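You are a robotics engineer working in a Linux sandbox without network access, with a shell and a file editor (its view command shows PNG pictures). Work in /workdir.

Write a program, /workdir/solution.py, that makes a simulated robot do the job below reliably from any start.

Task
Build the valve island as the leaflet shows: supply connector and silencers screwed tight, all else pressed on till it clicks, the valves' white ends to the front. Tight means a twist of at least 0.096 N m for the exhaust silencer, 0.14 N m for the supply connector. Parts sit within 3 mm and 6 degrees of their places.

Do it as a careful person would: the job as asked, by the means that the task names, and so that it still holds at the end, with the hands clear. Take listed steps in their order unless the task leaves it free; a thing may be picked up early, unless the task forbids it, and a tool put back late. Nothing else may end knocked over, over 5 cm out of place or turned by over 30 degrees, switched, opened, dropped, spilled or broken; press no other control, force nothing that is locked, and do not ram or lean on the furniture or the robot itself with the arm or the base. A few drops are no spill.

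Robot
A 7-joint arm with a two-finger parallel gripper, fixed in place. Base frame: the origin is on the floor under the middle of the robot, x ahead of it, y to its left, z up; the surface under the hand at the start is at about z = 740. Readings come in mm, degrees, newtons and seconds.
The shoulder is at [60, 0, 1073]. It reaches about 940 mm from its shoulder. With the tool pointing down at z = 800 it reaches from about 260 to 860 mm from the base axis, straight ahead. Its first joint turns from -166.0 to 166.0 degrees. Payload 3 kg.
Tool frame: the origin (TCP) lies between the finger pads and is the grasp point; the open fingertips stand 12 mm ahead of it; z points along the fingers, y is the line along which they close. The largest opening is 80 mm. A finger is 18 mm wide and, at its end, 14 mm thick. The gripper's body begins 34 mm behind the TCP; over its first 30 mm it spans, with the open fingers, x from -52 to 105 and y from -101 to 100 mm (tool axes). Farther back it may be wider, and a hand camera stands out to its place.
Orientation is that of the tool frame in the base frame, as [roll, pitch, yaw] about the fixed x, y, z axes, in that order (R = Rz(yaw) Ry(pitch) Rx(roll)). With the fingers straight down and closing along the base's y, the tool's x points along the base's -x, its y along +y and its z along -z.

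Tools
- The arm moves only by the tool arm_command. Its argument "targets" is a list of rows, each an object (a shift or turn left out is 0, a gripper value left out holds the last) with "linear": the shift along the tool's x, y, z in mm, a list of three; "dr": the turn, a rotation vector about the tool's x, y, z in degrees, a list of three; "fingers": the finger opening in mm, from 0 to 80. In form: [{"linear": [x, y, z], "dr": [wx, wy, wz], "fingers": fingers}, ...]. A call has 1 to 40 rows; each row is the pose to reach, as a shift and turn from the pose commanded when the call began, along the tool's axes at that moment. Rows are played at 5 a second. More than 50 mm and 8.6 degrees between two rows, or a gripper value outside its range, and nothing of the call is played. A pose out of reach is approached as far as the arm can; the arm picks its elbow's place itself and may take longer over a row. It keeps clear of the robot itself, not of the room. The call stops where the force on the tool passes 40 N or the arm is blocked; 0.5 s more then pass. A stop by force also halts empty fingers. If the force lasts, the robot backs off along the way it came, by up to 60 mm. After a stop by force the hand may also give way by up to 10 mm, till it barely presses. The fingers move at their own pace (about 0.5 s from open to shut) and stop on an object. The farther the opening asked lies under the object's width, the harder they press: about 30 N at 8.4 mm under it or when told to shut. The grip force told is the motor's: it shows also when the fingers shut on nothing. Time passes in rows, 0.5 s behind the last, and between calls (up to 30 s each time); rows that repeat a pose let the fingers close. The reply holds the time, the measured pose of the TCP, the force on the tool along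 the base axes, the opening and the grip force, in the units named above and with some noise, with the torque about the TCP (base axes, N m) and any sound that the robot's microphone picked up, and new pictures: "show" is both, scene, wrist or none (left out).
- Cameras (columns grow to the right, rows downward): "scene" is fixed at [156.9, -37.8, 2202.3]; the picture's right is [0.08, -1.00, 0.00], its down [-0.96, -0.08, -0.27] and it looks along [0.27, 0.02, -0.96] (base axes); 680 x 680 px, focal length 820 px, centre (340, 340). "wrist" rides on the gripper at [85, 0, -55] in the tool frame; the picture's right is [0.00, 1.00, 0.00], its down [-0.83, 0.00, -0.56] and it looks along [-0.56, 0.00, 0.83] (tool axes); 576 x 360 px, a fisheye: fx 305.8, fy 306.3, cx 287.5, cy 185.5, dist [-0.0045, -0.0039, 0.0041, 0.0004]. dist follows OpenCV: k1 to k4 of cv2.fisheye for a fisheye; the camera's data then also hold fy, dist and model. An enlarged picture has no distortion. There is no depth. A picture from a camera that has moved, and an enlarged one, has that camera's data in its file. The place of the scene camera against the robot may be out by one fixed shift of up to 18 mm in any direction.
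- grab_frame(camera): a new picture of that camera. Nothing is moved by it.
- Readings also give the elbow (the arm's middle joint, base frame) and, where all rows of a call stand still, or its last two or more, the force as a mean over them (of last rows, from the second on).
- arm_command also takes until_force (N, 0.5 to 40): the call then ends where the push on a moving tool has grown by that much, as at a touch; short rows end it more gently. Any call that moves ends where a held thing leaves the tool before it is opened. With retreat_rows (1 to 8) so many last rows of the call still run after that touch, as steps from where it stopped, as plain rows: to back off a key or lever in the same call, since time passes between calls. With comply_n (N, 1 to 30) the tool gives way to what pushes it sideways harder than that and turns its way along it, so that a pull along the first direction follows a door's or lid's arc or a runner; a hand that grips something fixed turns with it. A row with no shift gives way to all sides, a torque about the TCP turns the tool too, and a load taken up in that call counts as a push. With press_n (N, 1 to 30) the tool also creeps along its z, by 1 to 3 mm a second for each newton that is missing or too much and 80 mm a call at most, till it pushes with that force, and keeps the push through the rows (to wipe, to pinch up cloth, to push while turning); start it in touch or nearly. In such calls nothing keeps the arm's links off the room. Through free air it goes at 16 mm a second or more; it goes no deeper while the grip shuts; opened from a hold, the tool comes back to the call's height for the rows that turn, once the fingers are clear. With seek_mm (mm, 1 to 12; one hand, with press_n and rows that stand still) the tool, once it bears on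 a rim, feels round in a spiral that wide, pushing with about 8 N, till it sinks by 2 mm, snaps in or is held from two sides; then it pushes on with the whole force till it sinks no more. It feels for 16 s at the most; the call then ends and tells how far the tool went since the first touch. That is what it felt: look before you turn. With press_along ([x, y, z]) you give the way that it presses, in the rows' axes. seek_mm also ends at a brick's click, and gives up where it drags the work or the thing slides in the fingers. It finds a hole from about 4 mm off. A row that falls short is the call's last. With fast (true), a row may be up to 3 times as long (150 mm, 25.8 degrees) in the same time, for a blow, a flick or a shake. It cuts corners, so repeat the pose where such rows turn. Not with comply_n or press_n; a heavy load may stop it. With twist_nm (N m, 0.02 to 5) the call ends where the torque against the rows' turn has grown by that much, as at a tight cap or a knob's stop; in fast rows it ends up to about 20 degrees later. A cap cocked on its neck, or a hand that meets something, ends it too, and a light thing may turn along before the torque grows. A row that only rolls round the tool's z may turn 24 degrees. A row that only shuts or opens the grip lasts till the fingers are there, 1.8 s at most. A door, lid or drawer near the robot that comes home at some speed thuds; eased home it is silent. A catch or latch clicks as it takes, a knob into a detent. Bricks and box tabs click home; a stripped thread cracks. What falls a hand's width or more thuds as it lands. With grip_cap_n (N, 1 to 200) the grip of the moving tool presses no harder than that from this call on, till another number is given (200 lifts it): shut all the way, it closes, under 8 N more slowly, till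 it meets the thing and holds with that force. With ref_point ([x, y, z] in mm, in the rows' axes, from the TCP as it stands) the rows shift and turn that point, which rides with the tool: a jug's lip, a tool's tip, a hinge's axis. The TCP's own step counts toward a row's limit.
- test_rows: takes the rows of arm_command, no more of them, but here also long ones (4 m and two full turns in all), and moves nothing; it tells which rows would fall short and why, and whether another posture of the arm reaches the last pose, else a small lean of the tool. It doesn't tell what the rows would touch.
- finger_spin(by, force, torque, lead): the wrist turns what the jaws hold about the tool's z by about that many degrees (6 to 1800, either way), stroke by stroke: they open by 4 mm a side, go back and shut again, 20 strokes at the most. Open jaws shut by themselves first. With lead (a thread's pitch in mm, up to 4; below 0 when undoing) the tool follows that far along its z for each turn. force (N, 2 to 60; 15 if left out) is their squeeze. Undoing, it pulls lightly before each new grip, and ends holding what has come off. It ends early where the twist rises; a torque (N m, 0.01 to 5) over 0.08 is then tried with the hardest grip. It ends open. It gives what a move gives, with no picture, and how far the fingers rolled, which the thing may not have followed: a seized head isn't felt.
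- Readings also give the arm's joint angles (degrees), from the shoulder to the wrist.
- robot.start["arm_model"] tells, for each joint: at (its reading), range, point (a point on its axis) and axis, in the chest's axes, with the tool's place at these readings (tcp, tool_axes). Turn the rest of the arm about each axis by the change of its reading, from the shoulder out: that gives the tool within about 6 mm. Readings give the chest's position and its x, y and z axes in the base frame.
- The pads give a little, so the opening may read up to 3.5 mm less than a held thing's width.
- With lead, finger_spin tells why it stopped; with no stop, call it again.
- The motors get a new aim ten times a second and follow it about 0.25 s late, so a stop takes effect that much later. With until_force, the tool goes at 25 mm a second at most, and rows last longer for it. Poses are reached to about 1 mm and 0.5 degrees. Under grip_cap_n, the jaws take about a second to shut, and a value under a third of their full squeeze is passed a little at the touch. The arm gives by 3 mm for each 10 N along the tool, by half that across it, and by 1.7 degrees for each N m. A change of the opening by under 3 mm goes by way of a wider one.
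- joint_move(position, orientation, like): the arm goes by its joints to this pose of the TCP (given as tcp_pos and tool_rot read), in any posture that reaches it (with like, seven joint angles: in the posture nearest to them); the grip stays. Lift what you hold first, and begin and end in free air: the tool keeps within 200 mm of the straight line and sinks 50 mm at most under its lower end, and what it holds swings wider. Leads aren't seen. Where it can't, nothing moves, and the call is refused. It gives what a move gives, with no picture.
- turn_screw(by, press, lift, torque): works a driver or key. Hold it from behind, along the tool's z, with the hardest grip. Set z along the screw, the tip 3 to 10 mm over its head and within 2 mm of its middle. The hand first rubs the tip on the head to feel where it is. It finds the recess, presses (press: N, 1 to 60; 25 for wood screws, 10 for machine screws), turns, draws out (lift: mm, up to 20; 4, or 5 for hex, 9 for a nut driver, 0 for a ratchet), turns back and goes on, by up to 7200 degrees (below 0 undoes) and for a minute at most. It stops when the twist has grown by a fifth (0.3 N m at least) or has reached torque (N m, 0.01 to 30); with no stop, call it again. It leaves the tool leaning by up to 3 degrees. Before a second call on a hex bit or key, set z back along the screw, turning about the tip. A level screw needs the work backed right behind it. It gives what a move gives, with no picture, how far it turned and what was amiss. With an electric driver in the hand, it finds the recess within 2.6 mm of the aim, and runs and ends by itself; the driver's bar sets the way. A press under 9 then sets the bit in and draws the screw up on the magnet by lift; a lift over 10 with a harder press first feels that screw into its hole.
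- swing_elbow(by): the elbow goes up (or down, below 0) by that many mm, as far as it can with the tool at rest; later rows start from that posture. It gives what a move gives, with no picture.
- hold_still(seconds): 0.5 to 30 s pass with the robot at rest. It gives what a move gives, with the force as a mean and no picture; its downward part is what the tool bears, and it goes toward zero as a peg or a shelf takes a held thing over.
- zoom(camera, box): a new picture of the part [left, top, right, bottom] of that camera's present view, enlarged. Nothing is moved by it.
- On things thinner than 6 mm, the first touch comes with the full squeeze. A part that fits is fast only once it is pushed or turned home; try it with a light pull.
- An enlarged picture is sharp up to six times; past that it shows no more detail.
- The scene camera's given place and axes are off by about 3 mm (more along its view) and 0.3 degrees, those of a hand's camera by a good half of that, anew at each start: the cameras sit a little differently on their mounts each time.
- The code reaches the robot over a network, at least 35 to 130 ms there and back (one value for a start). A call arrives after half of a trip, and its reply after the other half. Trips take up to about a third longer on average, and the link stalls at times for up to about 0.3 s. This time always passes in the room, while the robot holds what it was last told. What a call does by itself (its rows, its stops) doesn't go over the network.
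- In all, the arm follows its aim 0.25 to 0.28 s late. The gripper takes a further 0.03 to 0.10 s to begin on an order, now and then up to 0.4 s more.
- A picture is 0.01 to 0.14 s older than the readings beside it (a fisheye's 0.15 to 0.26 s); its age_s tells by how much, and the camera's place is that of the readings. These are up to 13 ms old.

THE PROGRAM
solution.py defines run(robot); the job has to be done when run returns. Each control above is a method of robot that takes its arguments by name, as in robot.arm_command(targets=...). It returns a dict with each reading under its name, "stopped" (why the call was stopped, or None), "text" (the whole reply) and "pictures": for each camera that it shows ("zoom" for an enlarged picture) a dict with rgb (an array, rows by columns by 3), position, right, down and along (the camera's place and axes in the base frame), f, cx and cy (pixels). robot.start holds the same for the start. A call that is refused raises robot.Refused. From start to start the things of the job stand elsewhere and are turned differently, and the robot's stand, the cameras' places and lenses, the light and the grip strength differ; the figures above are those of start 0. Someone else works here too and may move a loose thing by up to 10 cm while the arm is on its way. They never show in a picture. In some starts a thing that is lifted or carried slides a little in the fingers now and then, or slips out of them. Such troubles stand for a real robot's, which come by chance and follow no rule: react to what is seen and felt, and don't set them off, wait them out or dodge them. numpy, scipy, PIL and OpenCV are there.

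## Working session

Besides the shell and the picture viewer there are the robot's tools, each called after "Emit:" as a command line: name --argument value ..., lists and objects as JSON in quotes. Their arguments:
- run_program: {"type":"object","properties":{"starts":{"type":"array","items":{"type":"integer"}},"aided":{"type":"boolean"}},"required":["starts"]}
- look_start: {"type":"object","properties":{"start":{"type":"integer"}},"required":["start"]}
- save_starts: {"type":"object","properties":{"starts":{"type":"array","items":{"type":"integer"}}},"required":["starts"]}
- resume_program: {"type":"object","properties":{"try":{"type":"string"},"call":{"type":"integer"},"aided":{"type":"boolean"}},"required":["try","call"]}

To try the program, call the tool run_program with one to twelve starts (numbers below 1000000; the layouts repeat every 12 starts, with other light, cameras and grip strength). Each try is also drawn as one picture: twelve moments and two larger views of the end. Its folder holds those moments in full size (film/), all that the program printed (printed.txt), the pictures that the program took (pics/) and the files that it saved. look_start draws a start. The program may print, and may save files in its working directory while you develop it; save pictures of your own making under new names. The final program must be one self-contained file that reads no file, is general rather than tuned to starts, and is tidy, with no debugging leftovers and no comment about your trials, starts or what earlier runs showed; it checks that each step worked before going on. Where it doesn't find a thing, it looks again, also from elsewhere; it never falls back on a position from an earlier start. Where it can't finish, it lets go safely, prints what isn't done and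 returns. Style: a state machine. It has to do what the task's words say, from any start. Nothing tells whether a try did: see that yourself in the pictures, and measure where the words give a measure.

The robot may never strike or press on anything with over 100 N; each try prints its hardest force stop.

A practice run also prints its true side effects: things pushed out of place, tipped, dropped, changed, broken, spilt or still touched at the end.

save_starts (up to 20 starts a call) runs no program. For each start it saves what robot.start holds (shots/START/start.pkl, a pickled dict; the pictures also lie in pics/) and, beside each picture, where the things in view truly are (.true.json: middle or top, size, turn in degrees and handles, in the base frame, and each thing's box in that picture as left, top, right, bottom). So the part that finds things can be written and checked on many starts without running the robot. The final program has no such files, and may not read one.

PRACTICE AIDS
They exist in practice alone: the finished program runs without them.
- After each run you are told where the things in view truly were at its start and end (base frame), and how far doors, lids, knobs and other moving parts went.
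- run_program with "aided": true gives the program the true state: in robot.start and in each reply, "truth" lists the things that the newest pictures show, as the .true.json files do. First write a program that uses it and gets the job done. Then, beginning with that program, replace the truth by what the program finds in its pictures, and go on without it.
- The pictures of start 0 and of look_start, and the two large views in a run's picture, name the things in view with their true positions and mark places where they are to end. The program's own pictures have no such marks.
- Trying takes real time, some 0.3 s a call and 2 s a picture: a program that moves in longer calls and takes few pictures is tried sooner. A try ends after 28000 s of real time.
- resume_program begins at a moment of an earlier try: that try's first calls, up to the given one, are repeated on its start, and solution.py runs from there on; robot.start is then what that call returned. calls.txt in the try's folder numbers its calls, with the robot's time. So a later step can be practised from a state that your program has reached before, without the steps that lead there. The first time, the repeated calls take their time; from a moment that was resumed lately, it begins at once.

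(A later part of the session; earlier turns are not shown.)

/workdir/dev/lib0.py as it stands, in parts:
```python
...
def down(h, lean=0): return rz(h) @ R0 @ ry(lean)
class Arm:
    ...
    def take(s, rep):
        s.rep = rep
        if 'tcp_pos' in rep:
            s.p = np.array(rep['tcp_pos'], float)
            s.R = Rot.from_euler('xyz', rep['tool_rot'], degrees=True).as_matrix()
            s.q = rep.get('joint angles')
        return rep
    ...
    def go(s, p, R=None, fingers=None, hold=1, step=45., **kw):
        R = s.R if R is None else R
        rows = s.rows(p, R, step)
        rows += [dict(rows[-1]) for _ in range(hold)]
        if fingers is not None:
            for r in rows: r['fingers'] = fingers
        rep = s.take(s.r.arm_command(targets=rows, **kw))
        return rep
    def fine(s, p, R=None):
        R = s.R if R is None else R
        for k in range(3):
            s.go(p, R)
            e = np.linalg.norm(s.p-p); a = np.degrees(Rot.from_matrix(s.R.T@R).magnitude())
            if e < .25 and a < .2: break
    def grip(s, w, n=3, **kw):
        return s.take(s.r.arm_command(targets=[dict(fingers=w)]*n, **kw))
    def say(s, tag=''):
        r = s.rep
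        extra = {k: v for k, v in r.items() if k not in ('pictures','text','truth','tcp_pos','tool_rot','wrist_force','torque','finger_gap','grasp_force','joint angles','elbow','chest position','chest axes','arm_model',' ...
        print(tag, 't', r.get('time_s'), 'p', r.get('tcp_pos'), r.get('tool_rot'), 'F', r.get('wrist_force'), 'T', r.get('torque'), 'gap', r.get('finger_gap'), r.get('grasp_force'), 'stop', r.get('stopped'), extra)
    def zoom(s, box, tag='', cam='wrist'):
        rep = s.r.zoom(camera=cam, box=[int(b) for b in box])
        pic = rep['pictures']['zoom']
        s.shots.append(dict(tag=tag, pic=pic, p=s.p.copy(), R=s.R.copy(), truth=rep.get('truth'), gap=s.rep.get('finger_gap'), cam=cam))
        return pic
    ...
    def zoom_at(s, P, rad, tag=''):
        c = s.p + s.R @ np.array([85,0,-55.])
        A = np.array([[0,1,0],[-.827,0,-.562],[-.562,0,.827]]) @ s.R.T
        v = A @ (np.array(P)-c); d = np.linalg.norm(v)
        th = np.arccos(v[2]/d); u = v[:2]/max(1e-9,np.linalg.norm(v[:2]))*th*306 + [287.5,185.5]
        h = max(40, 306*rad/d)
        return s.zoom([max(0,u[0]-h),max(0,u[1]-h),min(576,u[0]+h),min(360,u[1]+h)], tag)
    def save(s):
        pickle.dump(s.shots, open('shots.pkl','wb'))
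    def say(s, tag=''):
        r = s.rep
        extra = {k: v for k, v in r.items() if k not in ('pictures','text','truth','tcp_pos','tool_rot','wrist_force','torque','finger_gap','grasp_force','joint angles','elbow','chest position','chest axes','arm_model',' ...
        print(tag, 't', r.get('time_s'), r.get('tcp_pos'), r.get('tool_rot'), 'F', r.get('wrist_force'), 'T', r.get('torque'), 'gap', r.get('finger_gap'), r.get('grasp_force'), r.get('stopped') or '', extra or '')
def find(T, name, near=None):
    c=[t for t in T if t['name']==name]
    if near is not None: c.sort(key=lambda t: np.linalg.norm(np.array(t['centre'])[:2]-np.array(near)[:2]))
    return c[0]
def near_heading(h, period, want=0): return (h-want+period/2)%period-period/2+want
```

View /workdir/v/a.png

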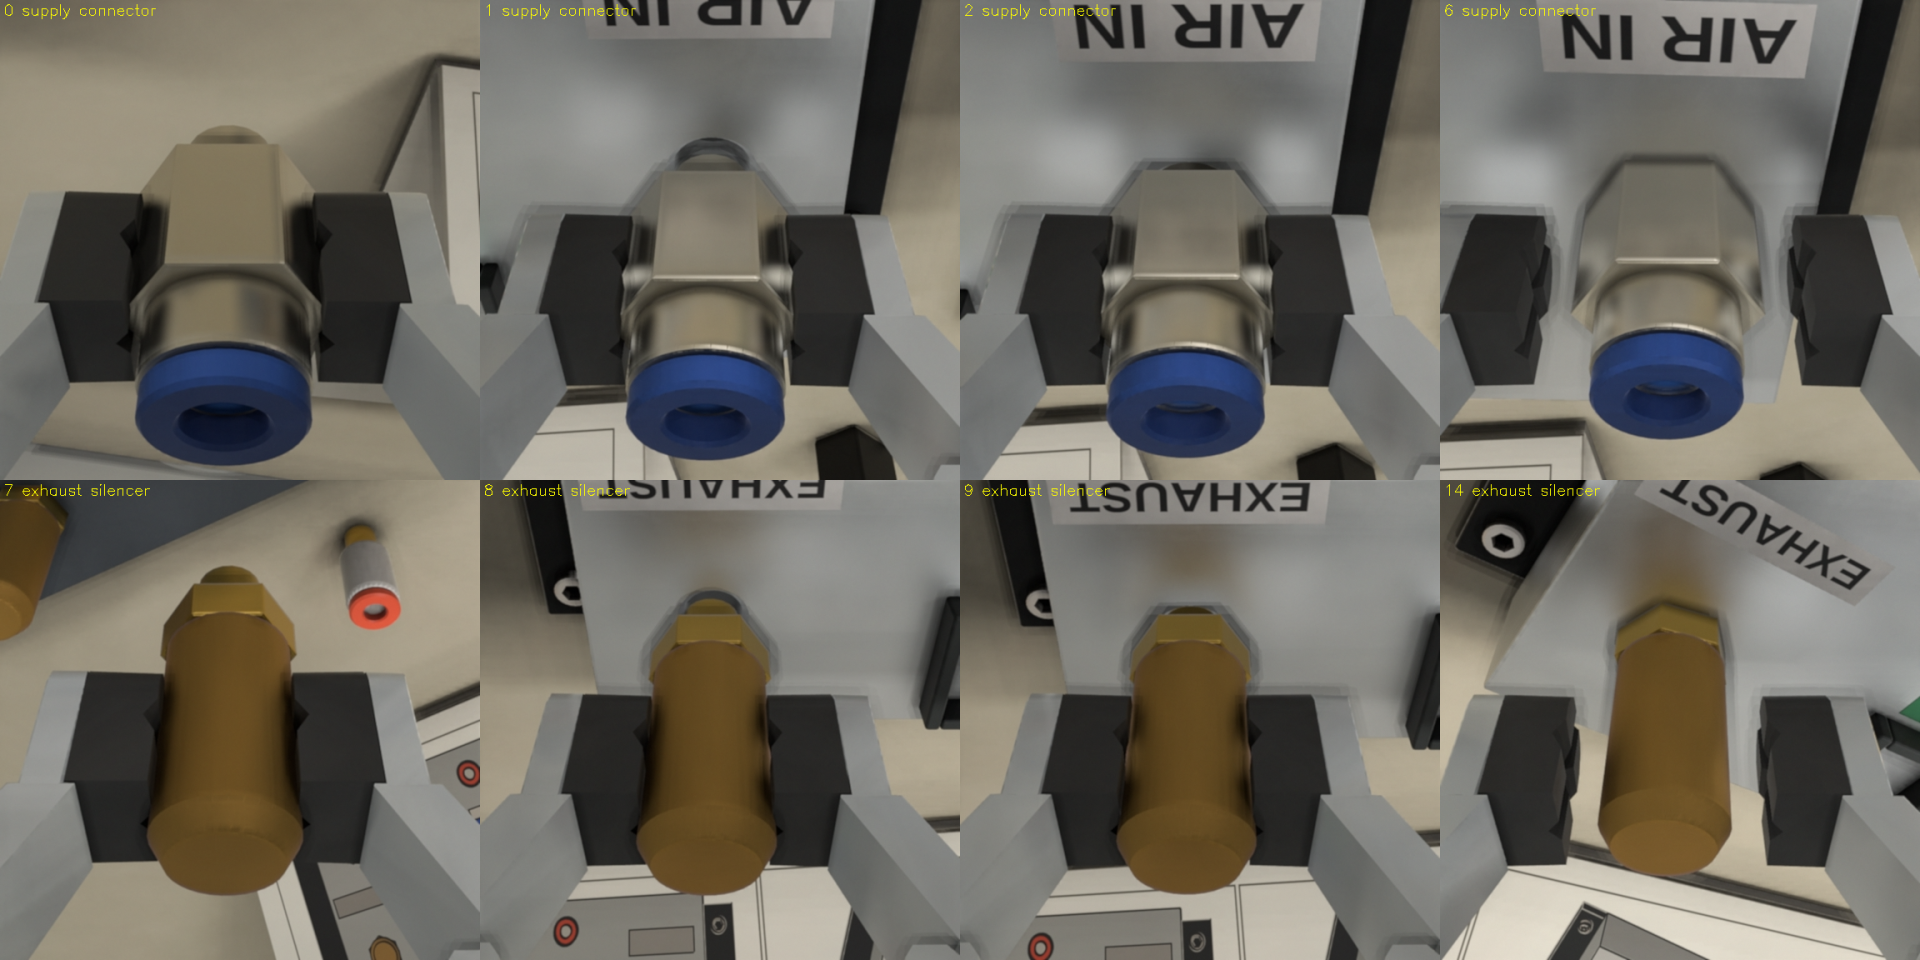

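View /workdir/runs/005_start4/film.png

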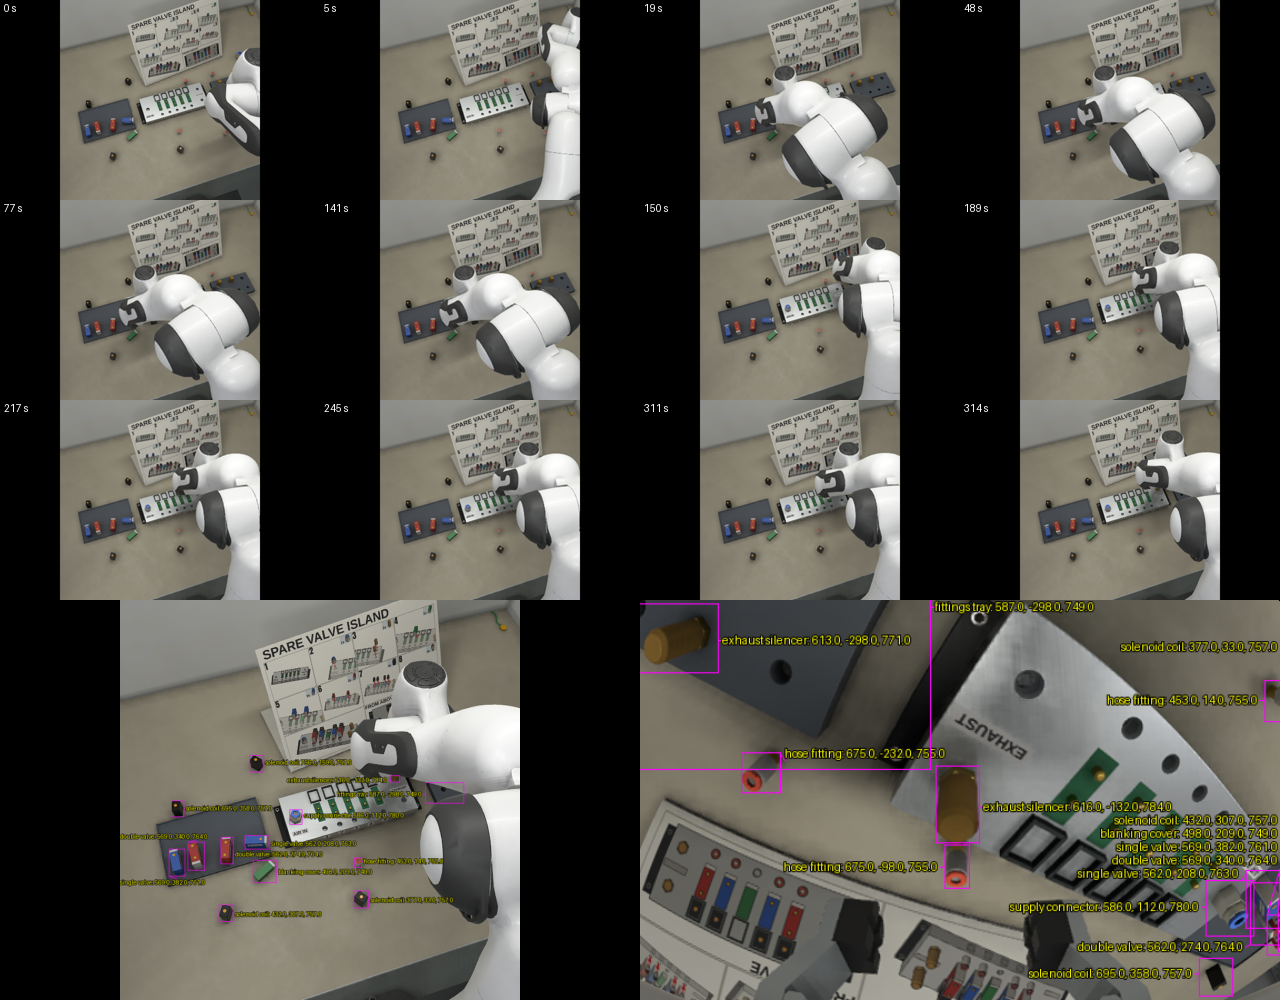

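```bash
cd /workdir; cat > dev/e3.py <<'EOF'
def run(robot):
    a = Arm(robot)
    M = np.array([586.1, -10.1, 770])
    T = robot.start['truth']
    jobs=[('blanking cover',None,[0,0],20,90),('single valve',(569,382),[0,34],28,90),('double valve',(569,340),[0,68],32,90),
      ('solenoid coil',(377,33),[41,34],34,0),('solenoid coil',(432,307),[41,68],36,0),('hose fitting',(453,14),[-41,34],25,0),('hose fitting',(386,-174),[-41,68],25,0)]
    for name,near,port,gz,rel in jobs:
        t=find(T,name,near); c=np.array(t['centre']); foot=t['foot_top_z'][0]
        h=t['yaw']+90+rel
        h0=near_heading(h,180,20); hp=near_heading(rel+(h0-h),360)
        if 'coil' in name: hp=0
        if 'hose' in name: h0=hp=0
        print('=====',name,h0,hp)
        w=62 if rel else 32
        a.go([c[0],c[1],850],down(h0),fingers=w,hold=0)
        a.fine([c[0],c[1],foot+gz]); 
        a.grip(0,5); a.say('grip')
        a.go([c[0],c[1],850],hold=0)
        P=M+[port[0],port[1],0]
        a.go(P+[0,0,80],down(hp),hold=0)
        a.fine(P+[0,0,gz+12]); a.say('over')
        a.zoom_at(a.p+[0,0,-12],44,name)
        a.go(P+[0,0,gz-16],until_force=4,step=3); a.say('touch')
        z=a.p[2]
        for k in range(10):
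            r=a.take(robot.arm_command(targets=[dict(linear=[0,0,1.2])]*3)); a.say('push')
            if 'click' in r['text'] or r['stopped']: print(r['text'][-200:]); break
        a.zoom_at(a.p+[0,0,-12],44,name); print(find(a.shots[-1]['truth'],name,P))
        a.grip(a.rep['finger_gap']+(5 if 'coil' in name else 9)); a.say('open')
        a.go([a.p[0],a.p[1],850]); 
        a.zoom_at(P+[0,0,15],44,name); print(find(a.shots[-1]['truth'],name,P))
    a.save()
EOF
sed -i "s/and 'joints allow' not in k}/and 'joints allow' not in k and 'stopped' not in k}/; s/r.get('stopped') or '', extra/(r.get('stopped') or '')[:70], extra/" dev/lib0.py
cat dev/lib0.py dev/e3.py > solution.py
```

```text
(no output)
```

Emit:
run_program --starts '[4]' --aided true

```text
start 4: the program ran to its end; ended at 230 s after 181 calls; force stops 0; side effects: none; picture: runs/006_start4/film.png
truly, at the start (base frame, mm): double valve middle [569.0, 340.0, 764.0], turned -90.0 degrees; single valve middle [569.0, 382.0, 761.0], turned 90.0 degrees; blanking cover middle [498.0, 209.0, 749.0], turned 27.0 degrees; single valve middle [562.0, 208.0, 763.0], turned -16.0 degrees; double valve middle [562.0, 274.0, 764.0], turned 73.0 degrees; solenoid coil middle [377.0, 33.0, 757.0], turned -55.0 degrees; hose fitting middle [675.0, -232.0, 755.0], turned -179.0 degrees; solenoid coil middle [432.0, 307.0, 757.0], turned 60.0 degrees; hose fitting middle [675.0, -98.0, 755.0], turned -179.0 degrees; solenoid coil middle [756.0, 159.0, 757.0], turned 131.0 degrees; hose fitting middle [453.0, 14.0, 755.0], turned -56.0 degrees; solenoid coil middle [695.0, 358.0, 757.0], turned -105.0 degrees; hose fitting middle [386.0, -174.0, 755.0], turned -88.0 degrees; exhaust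 silencer middle [613.0, -238.0, 771.0], turned -90.0 degrees; exhaust silencer middle [613.0, -298.0, 771.0], turned -90.0 degrees; supply connector middle [735.0, -399.0, 760.0], turned -43.0 degrees
truly, at the end (base frame, mm): double valve middle [586.0, 58.0, 789.0], turned -90.0 degrees; single valve middle [569.0, 382.0, 761.0], turned 90.0 degrees; blanking cover middle [431.0, 184.0, 749.0], turned 24.0 degrees; single valve middle [562.0, 208.0, 763.0], turned -16.0 degrees; double valve middle [562.0, 274.0, 764.0], turned 73.0 degrees; solenoid coil middle [602.0, 6.0, 783.0], turned 0.0 degrees; hose fitting middle [675.0, -232.0, 755.0], turned -179.0 degrees; solenoid coil middle [626.0, 58.0, 787.0], turned 90.0 degrees; hose fitting middle [675.0, -98.0, 755.0], turned -179.0 degrees; hose fitting middle [545.0, 24.0, 776.0], turned -56.0 degrees; solenoid coil middle [695.0, 358.0, 757.0], turned -105.0 degrees; hose fitting middle [545.0, 58.0, 776.0], turned -87.0 degrees; exhaust silencer middle [613.0, -238.0, 771.0], turned -90.0 degrees; exhaust silencer middle [613.0, -298.0, 771.0], turned -90.0 degrees; supply connector middle [735.0, -399.0, 760.0], turned -43.0 degrees; valve tray middle [602.0, 298.0, 744.0], turned -90.0 degrees
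ntre': [545.0, 24.0, 776.0], 'size': [14.0, 14.0, 31.0], 'yaw': -56.0, 'tilt': 0, 'foot_top_z': [760.0, 791.0]}
===== hose fitting 0 0
grip t 205.6 [385.4, -174.1, 765.3] [-179.8, -0.1, 179.9] F [-0.7, 0.2, 0.9] T [-0.06, -0.01, -0.04] gap 12.8 33.2  {'mean force': [-0.03, 0.0, -0.05]}
over t 212.1 [545.1, 57.4, 807.5] [179.9, -0.1, -179.9] F [0.4, -0.6, 0.1] T [0.0, 0.01, -0.01] gap 12.8 32.7  
touch t 214.3 [544.6, 57.5, 792.5] [179.9, -0.2, -179.9] F [-1.2, 0.7, -0.1] T [0.03, 0.04, 0.01] gap 12.8 33.1 stopped in row 7: the force on the tool changed by as much as was aske 
push t 215.6 [544.5, 57.8, 791.7] [179.9, -0.1, -179.9] F [-0.4, 0.3, -0.9] T [0.01, 0.02, 0.01] gap 12.8 32.6  {'mean force': [-0.53, 0.45, 0.45]}
push t 216.9 [544.7, 57.6, 790.5] [179.9, -0.1, -179.9] F [-0.9, 0.8, -1.2] T [0.04, 0.02, -0.02] gap 12.8 33.2  {'mean force': [-0.14, 0.08, -0.3]}
push t 218.1 [544.6, 57.7, 789.4] [179.9, -0.1, -179.9] F [-0.5, 0.3, 0.5] T [0.02, 0.02, 0.0] gap 12.8 33.5  {'mean force': [0.11, -0.04, -0.22]}
push t 219.4 [544.5, 57.7, 788.5] [179.9, -0.1, -179.9] F [0.1, 0.3, -0.2] T [-0.03, -0.01, 0.0] gap 12.8 33.4  {'mean force': [-0.11, 0.29, -0.14]}
push t 220.7 [544.4, 57.6, 787.4] [179.9, -0.1, -179.9] F [0.5, 0.1, 0.6] T [0.01, -0.02, 0.01] gap 12.8 33.2  {'mean force': [-0.14, 0.2, 0.0]}
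push t 221.9 [544.8, 57.9, 786.1] [179.9, -0.1, -179.9] F [-0.3, -0.7, 2.6] T [-0.01, -0.01, 0.0] gap 12.8 32.9  {'mean force': [-0.08, 0.05, 2.48]}
push t 223.2 [544.4, 58.1, 785.2] [179.9, -0.1, -179.9] F [-1.5, 0.4, 3.0] T [-0.04, -0.02, -0.01] gap 12.8 33.3  {'mean force': [-1.36, 1.22, 3.38], 'heard': 'snap'}
push t 224.4 [544.4, 58.1, 785.1] [179.9, 0.0, -179.9] F [-1.3, 0.1, 5.8] T [-0.01, -0.01, -0.01] gap 12.8 32.3  {'mean force': [-1.1, 0.56, 5.43]}
push t 225.7 [544.4, 58.1, 785.1] [179.9, 0.0, -179.9] F [-2.0, 0.8, 7.0] T [-0.06, 0.0, 0.01] gap 12.8 32.7  {'mean force': [-2.09, 0.74, 8.0]}
push t 227.0 [544.4, 58.1, 785.1] [179.9, 0.0, -179.9] F [-3.5, 0.9, 10.7] T [0.04, 0.0, 0.01] gap 12.8 33.5  {'mean force': [-2.28, 0.81, 10.34]}
{'name': 'hose fitting', 'centre': [545.0, 58.0, 776.0], 'size': [14.0, 14.0, 31.0], 'yaw': -87.0, 'tilt': 0, 'foot_top_z': [760.0, 791.0]}
open t 229.0 [544.4, 58.1, 785.0] [179.9, 0.0, -179.9] F [-0.3, -0.1, 0.2] T [0.0, 0.0, 0.01] gap 22.0 0.0  {'mean force': [0.08, 0.28, 0.03]}
{'name': 'hose fitting', 'centre': [545.0, 58.0, 776.0], 'size': [14.0, 14.0, 31.0], 'yaw': -87.0, 'tilt': 0, 'foot_top_z': [760.0, 791.0]}
```

```bash
cd /workdir; cat runs/006*/printed.txt | sed "s/'size[^]]*\]//; s/ T \[[^]]*\]//; s/'mean force'//" | cut -c1-200 | grep -v -E "^(elbow|chest|joint|t?, )" | head -120
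```

```text
===== blanking cover 27.0 -90.0
grip t 8.2 [498.8, 209.2, 760.2] [-179.8, -0.3, -152.8] F [-0.7, 0.3, 0.3] gap 0.0 22.7  {: [0.17, -0.18, 0.0]}
over t 15.3 [586.3, -10.1, 801.9] [179.9, 0.0, 89.7] F [0.3, 0.3, 0.0] gap 0.0 23.5  
touch t 17.6 [586.8, -10.3, 789.2] [179.9, 0.0, 89.7] F [0.6, 0.6, 0.5] gap 0.0 22.9 stopped in row 7: the force on the tool changed by as much as was aske 
push t 18.9 [586.8, -10.3, 789.2] [179.9, 0.0, 89.7] F [-0.6, 0.0, 2.3] gap 0.0 22.9  {: [-0.64, -0.18, 2.67]}
push t 20.1 [586.8, -10.3, 789.2] [179.9, 0.0, 89.7] F [-1.3, -0.2, 5.4] gap 0.0 23.2  {: [-1.51, 0.18, 4.82]}
push t 21.4 [586.8, -10.3, 789.2] [179.9, 0.0, 89.7] F [-4.1, -0.5, 10.0] gap 0.0 23.1  {: [-3.65, 0.07, 10.07]}
push t 22.6 [586.8, -10.3, 789.2] [179.9, 0.0, 89.7] F [-4.0, 0.0, 12.6] gap 0.0 23.1  {: [-4.19, -0.22, 12.98]}
push t 23.9 [586.8, -10.3, 789.2] [179.9, 0.0, 89.7] F [-5.3, 0.4, 15.6] gap 0.0 23.2  {: [-4.95, 0.09, 15.07]}
push t 25.1 [586.8, -10.3, 789.2] [179.9, 0.0, 89.7] F [-6.7, -0.1, 18.2] gap 0.0 23.0  {: [-6.14, 0.37, 17.57]}
push t 26.4 [586.8, -10.3, 789.2] [179.9, 0.0, 89.7] F [-7.3, 0.4, 21.0] gap 0.0 23.3  {: [-7.07, 0.04, 19.68]}
push t 27.7 [586.8, -10.3, 789.2] [179.9, 0.0, 89.7] F [-8.9, 0.5, 25.3] gap 0.0 23.2  {: [-8.79, 0.17, 24.62]}
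push t 28.9 [586.8, -10.3, 789.2] [179.9, 0.0, 89.7] F [-9.1, -0.2, 28.0] gap 0.0 23.3  {: [-9.87, 0.06, 27.44]}
push t 30.2 [586.9, -10.3, 789.2] [179.9, -0.1, 89.7] F [-10.7, 0.4, 28.5] gap 0.0 22.9  {: [-10.84, 0.05, 29.7]}
{'name': 'blanking cover', 'centre': [431.0, 184.0, 749.0], , 'yaw': 24.0, 'tilt': 0, 'foot_top_z': [740.0, 758.0]}
open t 32.8 [587.3, -10.6, 789.2] [179.9, 0.0, 89.7] F [0.2, -0.6, 0.2] gap 10.5 0.1  {: [0.05, 0.3, 0.29]}
{'name': 'blanking cover', 'centre': [431.0, 184.0, 749.0], , 'yaw': 24.0, 'tilt': 0, 'foot_top_z': [740.0, 758.0]}
===== single valve 90.0 -90.0
grip t 43.0 [580.4, 136.2, 837.9] [179.9, 0.2, 29.2] F [0.2, -0.2, 1.4] gap 0.0 25.6  {: [0.01, 0.01, -0.01]}
over t 49.4 [585.8, 24.4, 810.7] [-180.0, -0.4, 90.6] F [-0.2, 0.6, -1.1] gap 0.0 25.3  
touch t 52.1 [585.7, 24.1, 789.2] [-180.0, -0.4, 90.6] F [-0.1, -1.0, 1.2] gap 0.0 25.2 stopped in row 9: the force on the tool changed by as much as was aske 
push t 53.4 [585.7, 24.2, 789.2] [-180.0, -0.4, 90.6] F [-0.2, -0.1, 3.2] gap 0.0 25.8  {: [-0.29, 0.35, 2.32]}
push t 54.6 [585.7, 24.2, 789.2] [-180.0, -0.4, 90.6] F [-1.6, -0.1, 7.4] gap 0.0 25.7  {: [-1.79, 0.48, 7.16]}
push t 55.9 [585.7, 24.2, 789.2] [-180.0, -0.4, 90.6] F [-1.5, 0.2, 10.4] gap 0.0 25.9  {: [-2.32, 0.85, 9.53]}
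push t 57.1 [585.7, 24.2, 789.2] [-180.0, -0.4, 90.6] F [-2.5, 0.3, 12.2] gap 0.0 25.5  {: [-2.48, 1.01, 12.04]}
push t 58.4 [585.7, 24.1, 789.2] [-180.0, -0.5, 90.6] F [-2.2, 3.8, 14.9] gap 0.0 25.8  {: [-2.53, 3.16, 14.66]}
push t 59.6 [585.7, 24.1, 789.2] [-180.0, -0.5, 90.6] F [-2.8, 3.2, 17.3] gap 0.0 26.3  {: [-3.0, 3.42, 16.88]}
push t 60.9 [585.7, 24.1, 789.2] [-180.0, -0.4, 90.6] F [-4.8, 2.6, 22.3] gap 0.0 25.5  {: [-4.84, 2.43, 21.12]}
push t 62.2 [585.7, 24.1, 789.2] [-180.0, -0.4, 90.6] F [-5.4, 2.3, 23.7] gap 0.0 26.3  {: [-5.82, 1.99, 23.68]}
push t 63.4 [585.7, 24.1, 789.2] [-180.0, -0.4, 90.6] F [-6.0, 1.8, 25.9] gap 0.0 25.3  {: [-6.22, 2.13, 26.29]}
push t 64.7 [585.7, 24.1, 789.2] [179.9, -0.4, 90.6] F [-6.7, 1.5, 29.4] gap 0.0 25.8  {: [-6.66, 2.29, 28.92]}
{'name': 'single valve', 'centre': [562.0, 208.0, 763.0], , 'yaw': -16.0, 'tilt': 4, 'foot_top_z': [745.0, 780.0]}
open t 67.0 [585.4, 24.2, 789.2] [-180.0, -0.4, 90.6] F [0.3, 0.3, -0.4] gap 9.7 0.0  {: [0.14, 0.15, 0.3]}
{'name': 'single valve', 'centre': [562.0, 208.0, 763.0], , 'yaw': -16.0, 'tilt': 4, 'foot_top_z': [745.0, 780.0]}
===== double valve 90.0 90.0
grip t 78.9 [568.8, 340.2, 776.8] [179.9, -0.1, -90.0] F [0.1, -0.4, -0.1] gap 47.6 32.9  {: [0.0, 0.19, 0.2]}
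over t 85.2 [586.4, 57.4, 814.3] [-180.0, 0.2, -89.9] F [-0.4, -0.1, -0.7] gap 47.6 33.1  
touch t 86.9 [586.4, 57.7, 806.9] [-180.0, 0.2, -89.9] F [-0.3, 0.9, 0.1] gap 47.6 33.0 stopped in row 5: the force on the tool changed by as much as was aske 
push t 88.2 [586.6, 57.8, 806.8] [179.8, 0.3, -89.9] F [-3.2, 1.1, 2.4] gap 47.6 32.6  {: [-3.23, 1.51, 2.94]}
push t 89.5 [586.7, 57.8, 806.7] [179.7, 0.4, -89.9] F [-3.8, 1.6, 6.1] gap 47.6 32.8  {: [-3.99, 1.8, 5.41]}
push t 90.7 [586.7, 57.9, 806.7] [179.7, 0.4, -89.9] F [-5.2, 1.8, 7.7] gap 47.6 33.3  {: [-4.94, 1.85, 7.85]}
push t 92.0 [586.6, 57.9, 806.6] [179.7, 0.4, -89.9] F [-5.6, 1.9, 14.3] gap 47.6 33.1  {: [-6.03, 1.99, 12.65]}
push t 93.3 [585.9, 58.3, 801.6] [179.9, 0.2, -89.9] F [-4.1, 1.8, 4.9] gap 47.6 33.4  {: [-4.06, 1.07, 3.49], 'heard': 'snap'}
push t 94.5 [585.9, 58.3, 801.6] [179.9, 0.2, -89.9] F [-4.7, 1.3, 6.2] gap 47.6 32.9  {: [-4.7, 1.26, 6.23]}
push t 95.8 [585.9, 58.3, 801.6] [179.9, 0.2, -89.9] F [-5.9, 1.7, 8.0] gap 47.6 32.8  {: [-5.25, 1.69, 8.61]}
push t 97.1 [585.9, 58.3, 801.6] [179.9, 0.2, -90.0] F [-6.0, 1.7, 11.5] gap 47.6 33.1  {: [-6.08, 1.68, 10.99]}
push t 98.3 [585.9, 58.2, 801.6] [179.9, 0.2, -89.9] F [-6.7, 5.0, 16.1] gap 47.6 32.7  {: [-6.44, 4.45, 16.05]}
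push t 99.6 [585.9, 58.3, 801.6] [179.9, 0.2, -89.9] F [-7.7, 2.6, 18.4] gap 47.6 32.8  {: [-7.78, 2.19, 18.78]}
{'name': 'double valve', 'centre': [586.0, 58.0, 789.0], , 'yaw': -90.0, 'tilt': 0, 'foot_top_z': [770.0, 808.0]}
open t 101.6 [585.9, 58.3, 801.6] [179.9, 0.2, -89.9] F [0.1, 0.5, -0.2] gap 56.7 0.0  {: [-0.01, -0.23, 0.21]}
{'name': 'double valve', 'centre': [586.0, 58.0, 789.0], , 'yaw': -90.0, 'tilt': 0, 'foot_top_z': [770.0, 808.0]}
===== solenoid coil 35.0 0
grip t 110.3 [377.1, 32.4, 773.6] [-179.8, 0.0, -145.3] F [-0.6, -0.9, 0.7] gap 17.4 33.3  {: [-0.01, -0.12, 0.0]}
over t 116.5 [626.6, 24.6, 816.6] [179.5, 0.3, -179.8] F [0.6, -0.5, 0.5] gap 17.4 32.8  
touch t 118.1 [627.4, 24.4, 809.2] [179.5, 0.3, -179.8] F [0.4, -0.6, 0.7] gap 17.4 32.8 stopped in row 4: the force on the tool changed by as much as was aske 
push t 119.4 [627.4, 24.3, 809.1] [179.5, 0.4, -179.8] F [0.0, -0.3, 2.3] gap 17.4 33.1  {: [-0.36, 0.65, 2.51]}
push t 120.6 [627.5, 24.2, 809.1] [179.5, 0.4, -179.8] F [-0.2, 0.4, 4.6] gap 17.4 32.5  {: [-0.7, 0.48, 4.83]}
push t 122.1 [627.8, 24.1, 809.0] [179.6, 0.4, -179.8] F [-1.6, 0.5, 7.9] gap 17.4 33.0  {: [-1.06, 0.42, 7.33]}
push t 123.3 [627.9, 24.0, 809.0] [179.5, 0.4, -179.8] F [0.3, 1.0, 10.7] gap 17.4 32.8  {: [0.43, 0.49, 10.53]}
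push t 124.6 [627.9, 23.9, 808.9] [179.5, 0.5, -179.8] F [0.2, -0.1, 12.4] gap 17.4 33.2  {: [-0.66, 0.03, 13.74]}
push t 125.9 [628.0, 23.6, 808.9] [179.5, 0.5, -179.8] F [-0.4, 0.1, 14.8] gap 17.4 33.0  {: [-1.29, 0.54, 16.04]}
push t 127.1 [628.1, 23.5, 808.9] [179.5, 0.6, -179.8] F [-1.5, 0.4, 18.1] gap 17.4 32.8  {: [-1.75, 0.74, 18.13]}
push t 128.4 [628.3, 23.4, 808.8] [179.5, 0.6, -179.8] F [-2.1, 1.3, 20.7] gap 17.4 33.4  {: [-2.13, 1.04, 19.97]}
push t 129.6 [628.5, 23.3, 808.8] [179.5, 0.6, -179.8] F [-2.2, 1.2, 21.9] gap 17.4 32.8  {: [-3.27, 1.11, 22.35]}
push t 130.9 [628.3, 23.2, 808.4] [179.5, 0.7, -179.8] F [-3.2, 1.0, 23.8] gap 17.4 33.0  {: [-3.47, 0.85, 24.23]}
{'name': 'solenoid coil', 'centre': [629.0, 23.0, 792.0], , 'yaw': -90.0, 'tilt': 2, 'foot_top_z': [775.0, 810.0]}
open t 133.4 [628.1, 23.2, 808.6] [179.5, 0.7, -179.8] F [0.2, -1.0, -0.2] gap 22.0 0.1  {: [-0.12, -0.35, 0.18]}
{'name': 'solenoid coil', 'centre': [611.0, 24.0, 788.0], , 'yaw': -90.0, 'tilt': 87, 'foot_top_z': [775.0, 801.0]}
===== solenoid coil -30.0 0
grip t 142.1 [431.6, 306.9, 776.4] [-179.1, -0.1, 150.0] F [0.0, 0.0, -0.4] gap 17.3 33.3  {: [-0.01, 0.11, 0.06]}
over t 148.6 [626.5, 58.2, 818.3] [-179.9, 0.1, 179.8] F [-0.5, 0.5, -0.6] gap 17.3 33.2  
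touch t 150.4 [626.6, 58.4, 812.0] [-179.9, 0.1, 179.8] F [-1.0, -0.4, 0.4] gap 17.3 33.0 stopped in row 5: the force on the tool changed by as much as was aske 
push t 151.6 [626.4, 58.3, 811.6] [-179.9, 0.0, 179.8] F [-2.3, 0.5, 1.6] gap 17.3 33.5  {: [-1.13, 0.12, 1.95]}
push t 152.9 [626.2, 58.2, 811.4] [-179.9, -0.1, 179.8] F [-3.7, 0.9, 4.7] gap 17.2 33.0  {: [-4.07, 0.33, 4.94]}
push t 154.2 [625.6, 57.9, 808.1] [-179.9, -0.1, 179.8] F [-2.6, -0.6, 0.8] gap 17.2 33.0  {: [-3.01, -0.25, 1.98]}
push t 155.4 [625.7, 58.1, 807.6] [-179.9, -0.2, 179.8] F [-3.3, -0.1, 2.2] gap 17.2 32.9  {: [-3.81, 0.06, 1.93]}
push t 156.7 [625.7, 58.1, 807.5] [-179.9, -0.2, 179.8] F [-4.4, -0.4, 3.2] gap 17.2 33.5  {: [-4.57, 0.66, 3.12]}
push t 157.9 [625.3, 58.0, 806.5] [-179.8, -0.2, 179.9] F [-6.7, 2.0, 4.7] gap 17.2 32.8  {: [-6.4, 1.2, 3.93], 'heard': 'snap'}
push t 159.2 [625.3, 58.0, 806.5] [-179.8, -0.2, 179.9] F [-6.4, 1.1, 8.4] gap 17.2 33.0  {: [-5.85, 0.91, 7.67]}
push t 160.4 [625.3, 58.0, 806.5] [-179.8, -0.1, 179.9] F [-6.9, 1.1, 10.3] gap 17.2 32.5  {: [-6.53, 1.0, 10.2]}
push t 161.7 [625.3, 58.0, 806.5] [-179.8, -0.1, 179.8] F [-7.6, 1.4, 11.0] gap 17.2 32.6  {: [-7.41, 1.37, 12.89]}
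push t 162.9 [625.3, 58.0, 806.5] [-179.8, 0.0, 179.8] F [-7.2, 0.4, 15.2] gap 17.2 33.0  {: [-7.53, 1.6, 14.7]}
{'name': 'solenoid coil', 'centre': [626.0, 58.0, 787.0], , 'yaw': 90.0, 'tilt': 0, 'foot_top_z': [770.0, 804.0]}
open t 165.4 [625.2, 58.0, 806.5] [-179.9, 0.0, 179.8] F [-0.1, -0.7, -0.3] gap 21.8 0.1  {: [0.04, 0.01, -0.05]}
{'name': 'solenoid coil', 'centre': [626.0, 58.0, 787.0], , 'yaw': 90.0, 'tilt': 0, 'foot_top_z': [770.0, 804.0]}
===== hose fitting 0 0
grip t 173.4 [453.5, 13.6, 764.7] [179.3, 0.1, -179.6] F [-0.9, 0.0, 0.2] gap 13.1 33.5  {: [0.02, 0.1, -0.15]}
over t 178.9 [545.4, 24.2, 806.3] [-180.0, 0.1, 179.9] F [0.3, -0.7, 0.5] gap 13.1 32.8  
touch t 181.8 [545.1, 23.9, 784.5] [179.9, 0.1, 179.8] F [0.4, -0.8, 0.7] gap 13.1 32.6 stopped in row 10: the force on the tool changed by as much as was ask {'heard': 'snap'}
push t 183.0 [545.1, 23.9, 784.5] [179.9, 0.1, 179.9] F [0.5, 2.6, 3.5] gap 13.1 33.1  {: [0.23, 2.41, 2.75]}
push t 184.4 [545.1, 23.9, 784.5] [179.9, 0.1, 179.8] F [-1.2, 1.8, 4.3] gap 13.1 33.0  {: [-1.03, 1.08, 5.23]}
push t 185.7 [545.1, 23.9, 784.5] [-180.0, 0.1, 179.8] F [-2.2, 0.5, 7.5] gap 13.1 33.0  {: [-1.85, 1.12, 7.9]}
push t 186.9 [545.1, 23.9, 784.5] [-180.0, 0.1, 179.8] F [-2.9, 0.6, 10.5] gap 13.1 33.5  {: [-2.37, 1.25, 10.52]}
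push t 188.2 [545.1, 23.9, 784.4] [-180.0, 0.1, 179.8] F [-3.4, 1.1, 15.3] gap 13.1 33.1  {: [-3.97, 1.88, 15.55]}
push t 189.5 [545.2, 23.9, 784.4] [180.0, 0.2, 179.9] F [-4.8, 2.0, 18.1] gap 13.1 33.1  {: [-4.68, 2.11, 18.12]}
push t 190.7 [545.2, 23.9, 784.4] [-179.9, 0.2, 179.9] F [-5.8, 2.9, 20.5] gap 13.1 32.7  {: [-5.22, 2.24, 20.93]}
push t 192.1 [545.3, 23.9, 784.2] [180.0, 0.3, 179.9] F [-6.3, 1.8, 22.5] gap 13.1 32.8  {: [-5.64, 3.19, 23.02]}
push t 193.4 [545.5, 24.0, 783.6] [180.0, 0.3, 179.8] F [-4.8, 2.4, 22.7] gap 13.1 33.7  {: [-5.39, 2.91, 24.09]}
push t 194.7 [545.3, 24.1, 782.7] [-179.9, 0.4, 179.8] F [-4.2, 2.0, 24.6] gap 13.1 33.3  {: [-4.16, 2.54, 24.4]}
{'name': 'hose fitting', 'centre': [545.0, 24.0, 776.0], , 'yaw': -56.0, 'tilt': 0, 'foot_top_z': [760.0, 791.0]}
open t 197.0 [545.3, 24.1, 782.7] [-179.9, 0.4, 179.8] F [0.0, 0.7, 0.1] gap 21.7 0.1  {: [0.1, 0.25, 0.1]}
{'name': 'hose fitting', 'centre': [545.0, 24.0, 776.0], , 'yaw': -56.0, 'tilt': 0, 'foot_top_z': [760.0, 791.0]}
===== hose fitting 0 0
grip t 205.6 [385.4, -174.1, 765.3] [-179.8, -0.1, 179.9] F [-0.7, 0.2, 0.9] gap 12.8 33.2  {: [-0.03, 0.0, -0.05]}
over t 212.1 [545.1, 57.4, 807.5] [179.9, -0.1, -179.9] F [0.4, -0.6, 0.1] gap 12.8 32.7  
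touch t 214.3 [544.6, 57.5, 792.5] [179.9, -0.2, -179.9] F [-1.2, 0.7, -0.1] gap 12.8 33.1 stopped in row 7: the force on the tool changed by as much as was aske 
push t 215.6 [544.5, 57.8, 791.7] [179.9, -0.1, -179.9] F [-0.4, 0.3, -0.9] gap 12.8 32.6  {: [-0.53, 0.45, 0.45]}
push t 216.9 [544.7, 57.6, 790.5] [179.9, -0.1, -179.9] F [-0.9, 0.8, -1.2] gap 12.8 33.2  {: [-0.14, 0.08, -0.3]}
push t 218.1 [544.6, 57.7, 789.4] [179.9, -0.1, -179.9] F [-0.5, 0.3, 0.5] gap 12.8 33.5  {: [0.11, -0.04, -0.22]}
push t 219.4 [544.5, 57.7, 788.5] [179.9, -0.1, -179.9] F [0.1, 0.3, -0.2] gap 12.8 33.4  {: [-0.11, 0.29, -0.14]}
push t 220.7 [544.4, 57.6, 787.4] [179.9, -0.1, -179.9] F [0.5, 0.1, 0.6] gap 12.8 33.2  {: [-0.14, 0.2, 0.0]}
push t 221.9 [544.8, 57.9, 786.1] [179.9, -0.1, -179.9] F [-0.3, -0.7, 2.6] gap 12.8 32.9  {: [-0.08, 0.05, 2.48]}
push t 223.2 [544.4, 58.1, 785.2] [179.9, -0.1, -179.9] F [-1.5, 0.4, 3.0] gap 12.8 33.3  {: [-1.36, 1.22, 3.38], 'heard': 'snap'}
push t 224.4 [544.4, 58.1, 785.1] [179.9, 0.0, -179.9] F [-1.3, 0.1, 5.8] gap 12.8 32.3  {: [-1.1, 0.56, 5.43]}
push t 225.7 [544.4, 58.1, 785.1] [179.9, 0.0, -179.9] F [-2.0, 0.8, 7.0] gap 12.8 32.7  {: [-2.09, 0.74, 8.0]}
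push t 227.0 [544.4, 58.1, 785.1] [179.9, 0.0, -179.9] F [-3.5, 0.9, 10.7] gap 12.8 33.5  {: [-2.28, 0.81, 10.34]}
{'name': 'hose fitting', 'centre': [545.0, 58.0, 776.0], , 'yaw': -87.0, 'tilt': 0, 'foot_top_z': [760.0, 791.0]}
open t 229.0 [544.4, 58.1, 785.0] [179.9, 0.0, -179.9] F [-0.3, -0.1, 0.2] gap 22.0 0.0  {: [0.08, 0.28, 0.03]}
{'name': 'hose fitting', 'centre': [545.0, 58.0, 776.0], , 'yaw': -87.0, 'tilt': 0, 'foot_top_z': [760.0, 791.0]}
```

```bash
cd /workdir; cat > dev/e4.py <<'EOF'
def run(robot):
    a = Arm(robot)
    st=robot.start; sc=st['pictures']['scene']
    def scene_zoom(P,rad,tag):
        A=np.array([sc['right'],sc['down'],sc['along']]); v=A@(np.array(P)-sc['position']); u=v[:2]/v[2]*sc['f']+[sc['cx'],sc['cy']]; h=rad/v[2]*sc['f']
        a.zoom([u[0]-h,u[1]-h,u[0]+h,u[1]+h],tag,'scene')
    if abs(st['tcp_pos'][0]-240.8)<60:
        for h in (45,135,90):
            a.go([330,330,930],down(h),fingers=30); scene_zoom(a.p+[0,0,90],160,'hand')
        a.go([330,330,930],down(45))
        # small steps
        a.go([400,380,850],down(45)); a.go([400,380,840],down(45))
        for ax in range(3):
            o=a.p.copy(); R=a.R.copy(); out=[]
            for d in [.3]*5+[-.3]*8+[1,1,-1,-1]:
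                v=[0,0,0]; v[ax]=d
                a.take(robot.arm_command(targets=[dict(linear=v)])); out.append((R.T@(a.p-o)).round(1).tolist())
            print(ax,out)
        o=a.p.copy(); out=[]
        for k in range(4):
            a.take(robot.hold_still(seconds=1)); out.append((a.p-o).round(1).tolist())
        print('still',out)
        o=a.p.copy(); out=[]
        for d in (20,5,3,2,2,-32,20,5,3,2,2):
            a.take(robot.arm_command(targets=[dict(linear=[0,0,d])])); out.append((a.p-o).round(1).tolist())
        print('down',out)
    else:
        P=np.array([440.,-330,0])
        az=np.degrees(np.arctan2(P[1],P[0]-60))
        a.go([P[0],P[1],950],down(az),fingers=20)
        for h,leans in ((az,(0,10,20,30,40,50)),(az+180,(-20,-30,-40,-50,-60,-70))):
            a.go([P[0],P[1],900],down(az+90)); a.go([P[0],P[1],900],down(h))
            for L in leans:
                a.go([P[0],P[1],850],down(h,L))
                a.go([P[0],P[1],745],down(h,L),until_force=3,step=10); a.say(f'{L} camz {(a.R@[85,0,-55])[2]:.0f}'); print(a.q)
                a.go([P[0],P[1],850])
            a.go([P[0],P[1],900],down(h))
    a.save()
EOF
cat dev/lib0.py dev/e4.py > solution.py
```

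```text
(no output)
```

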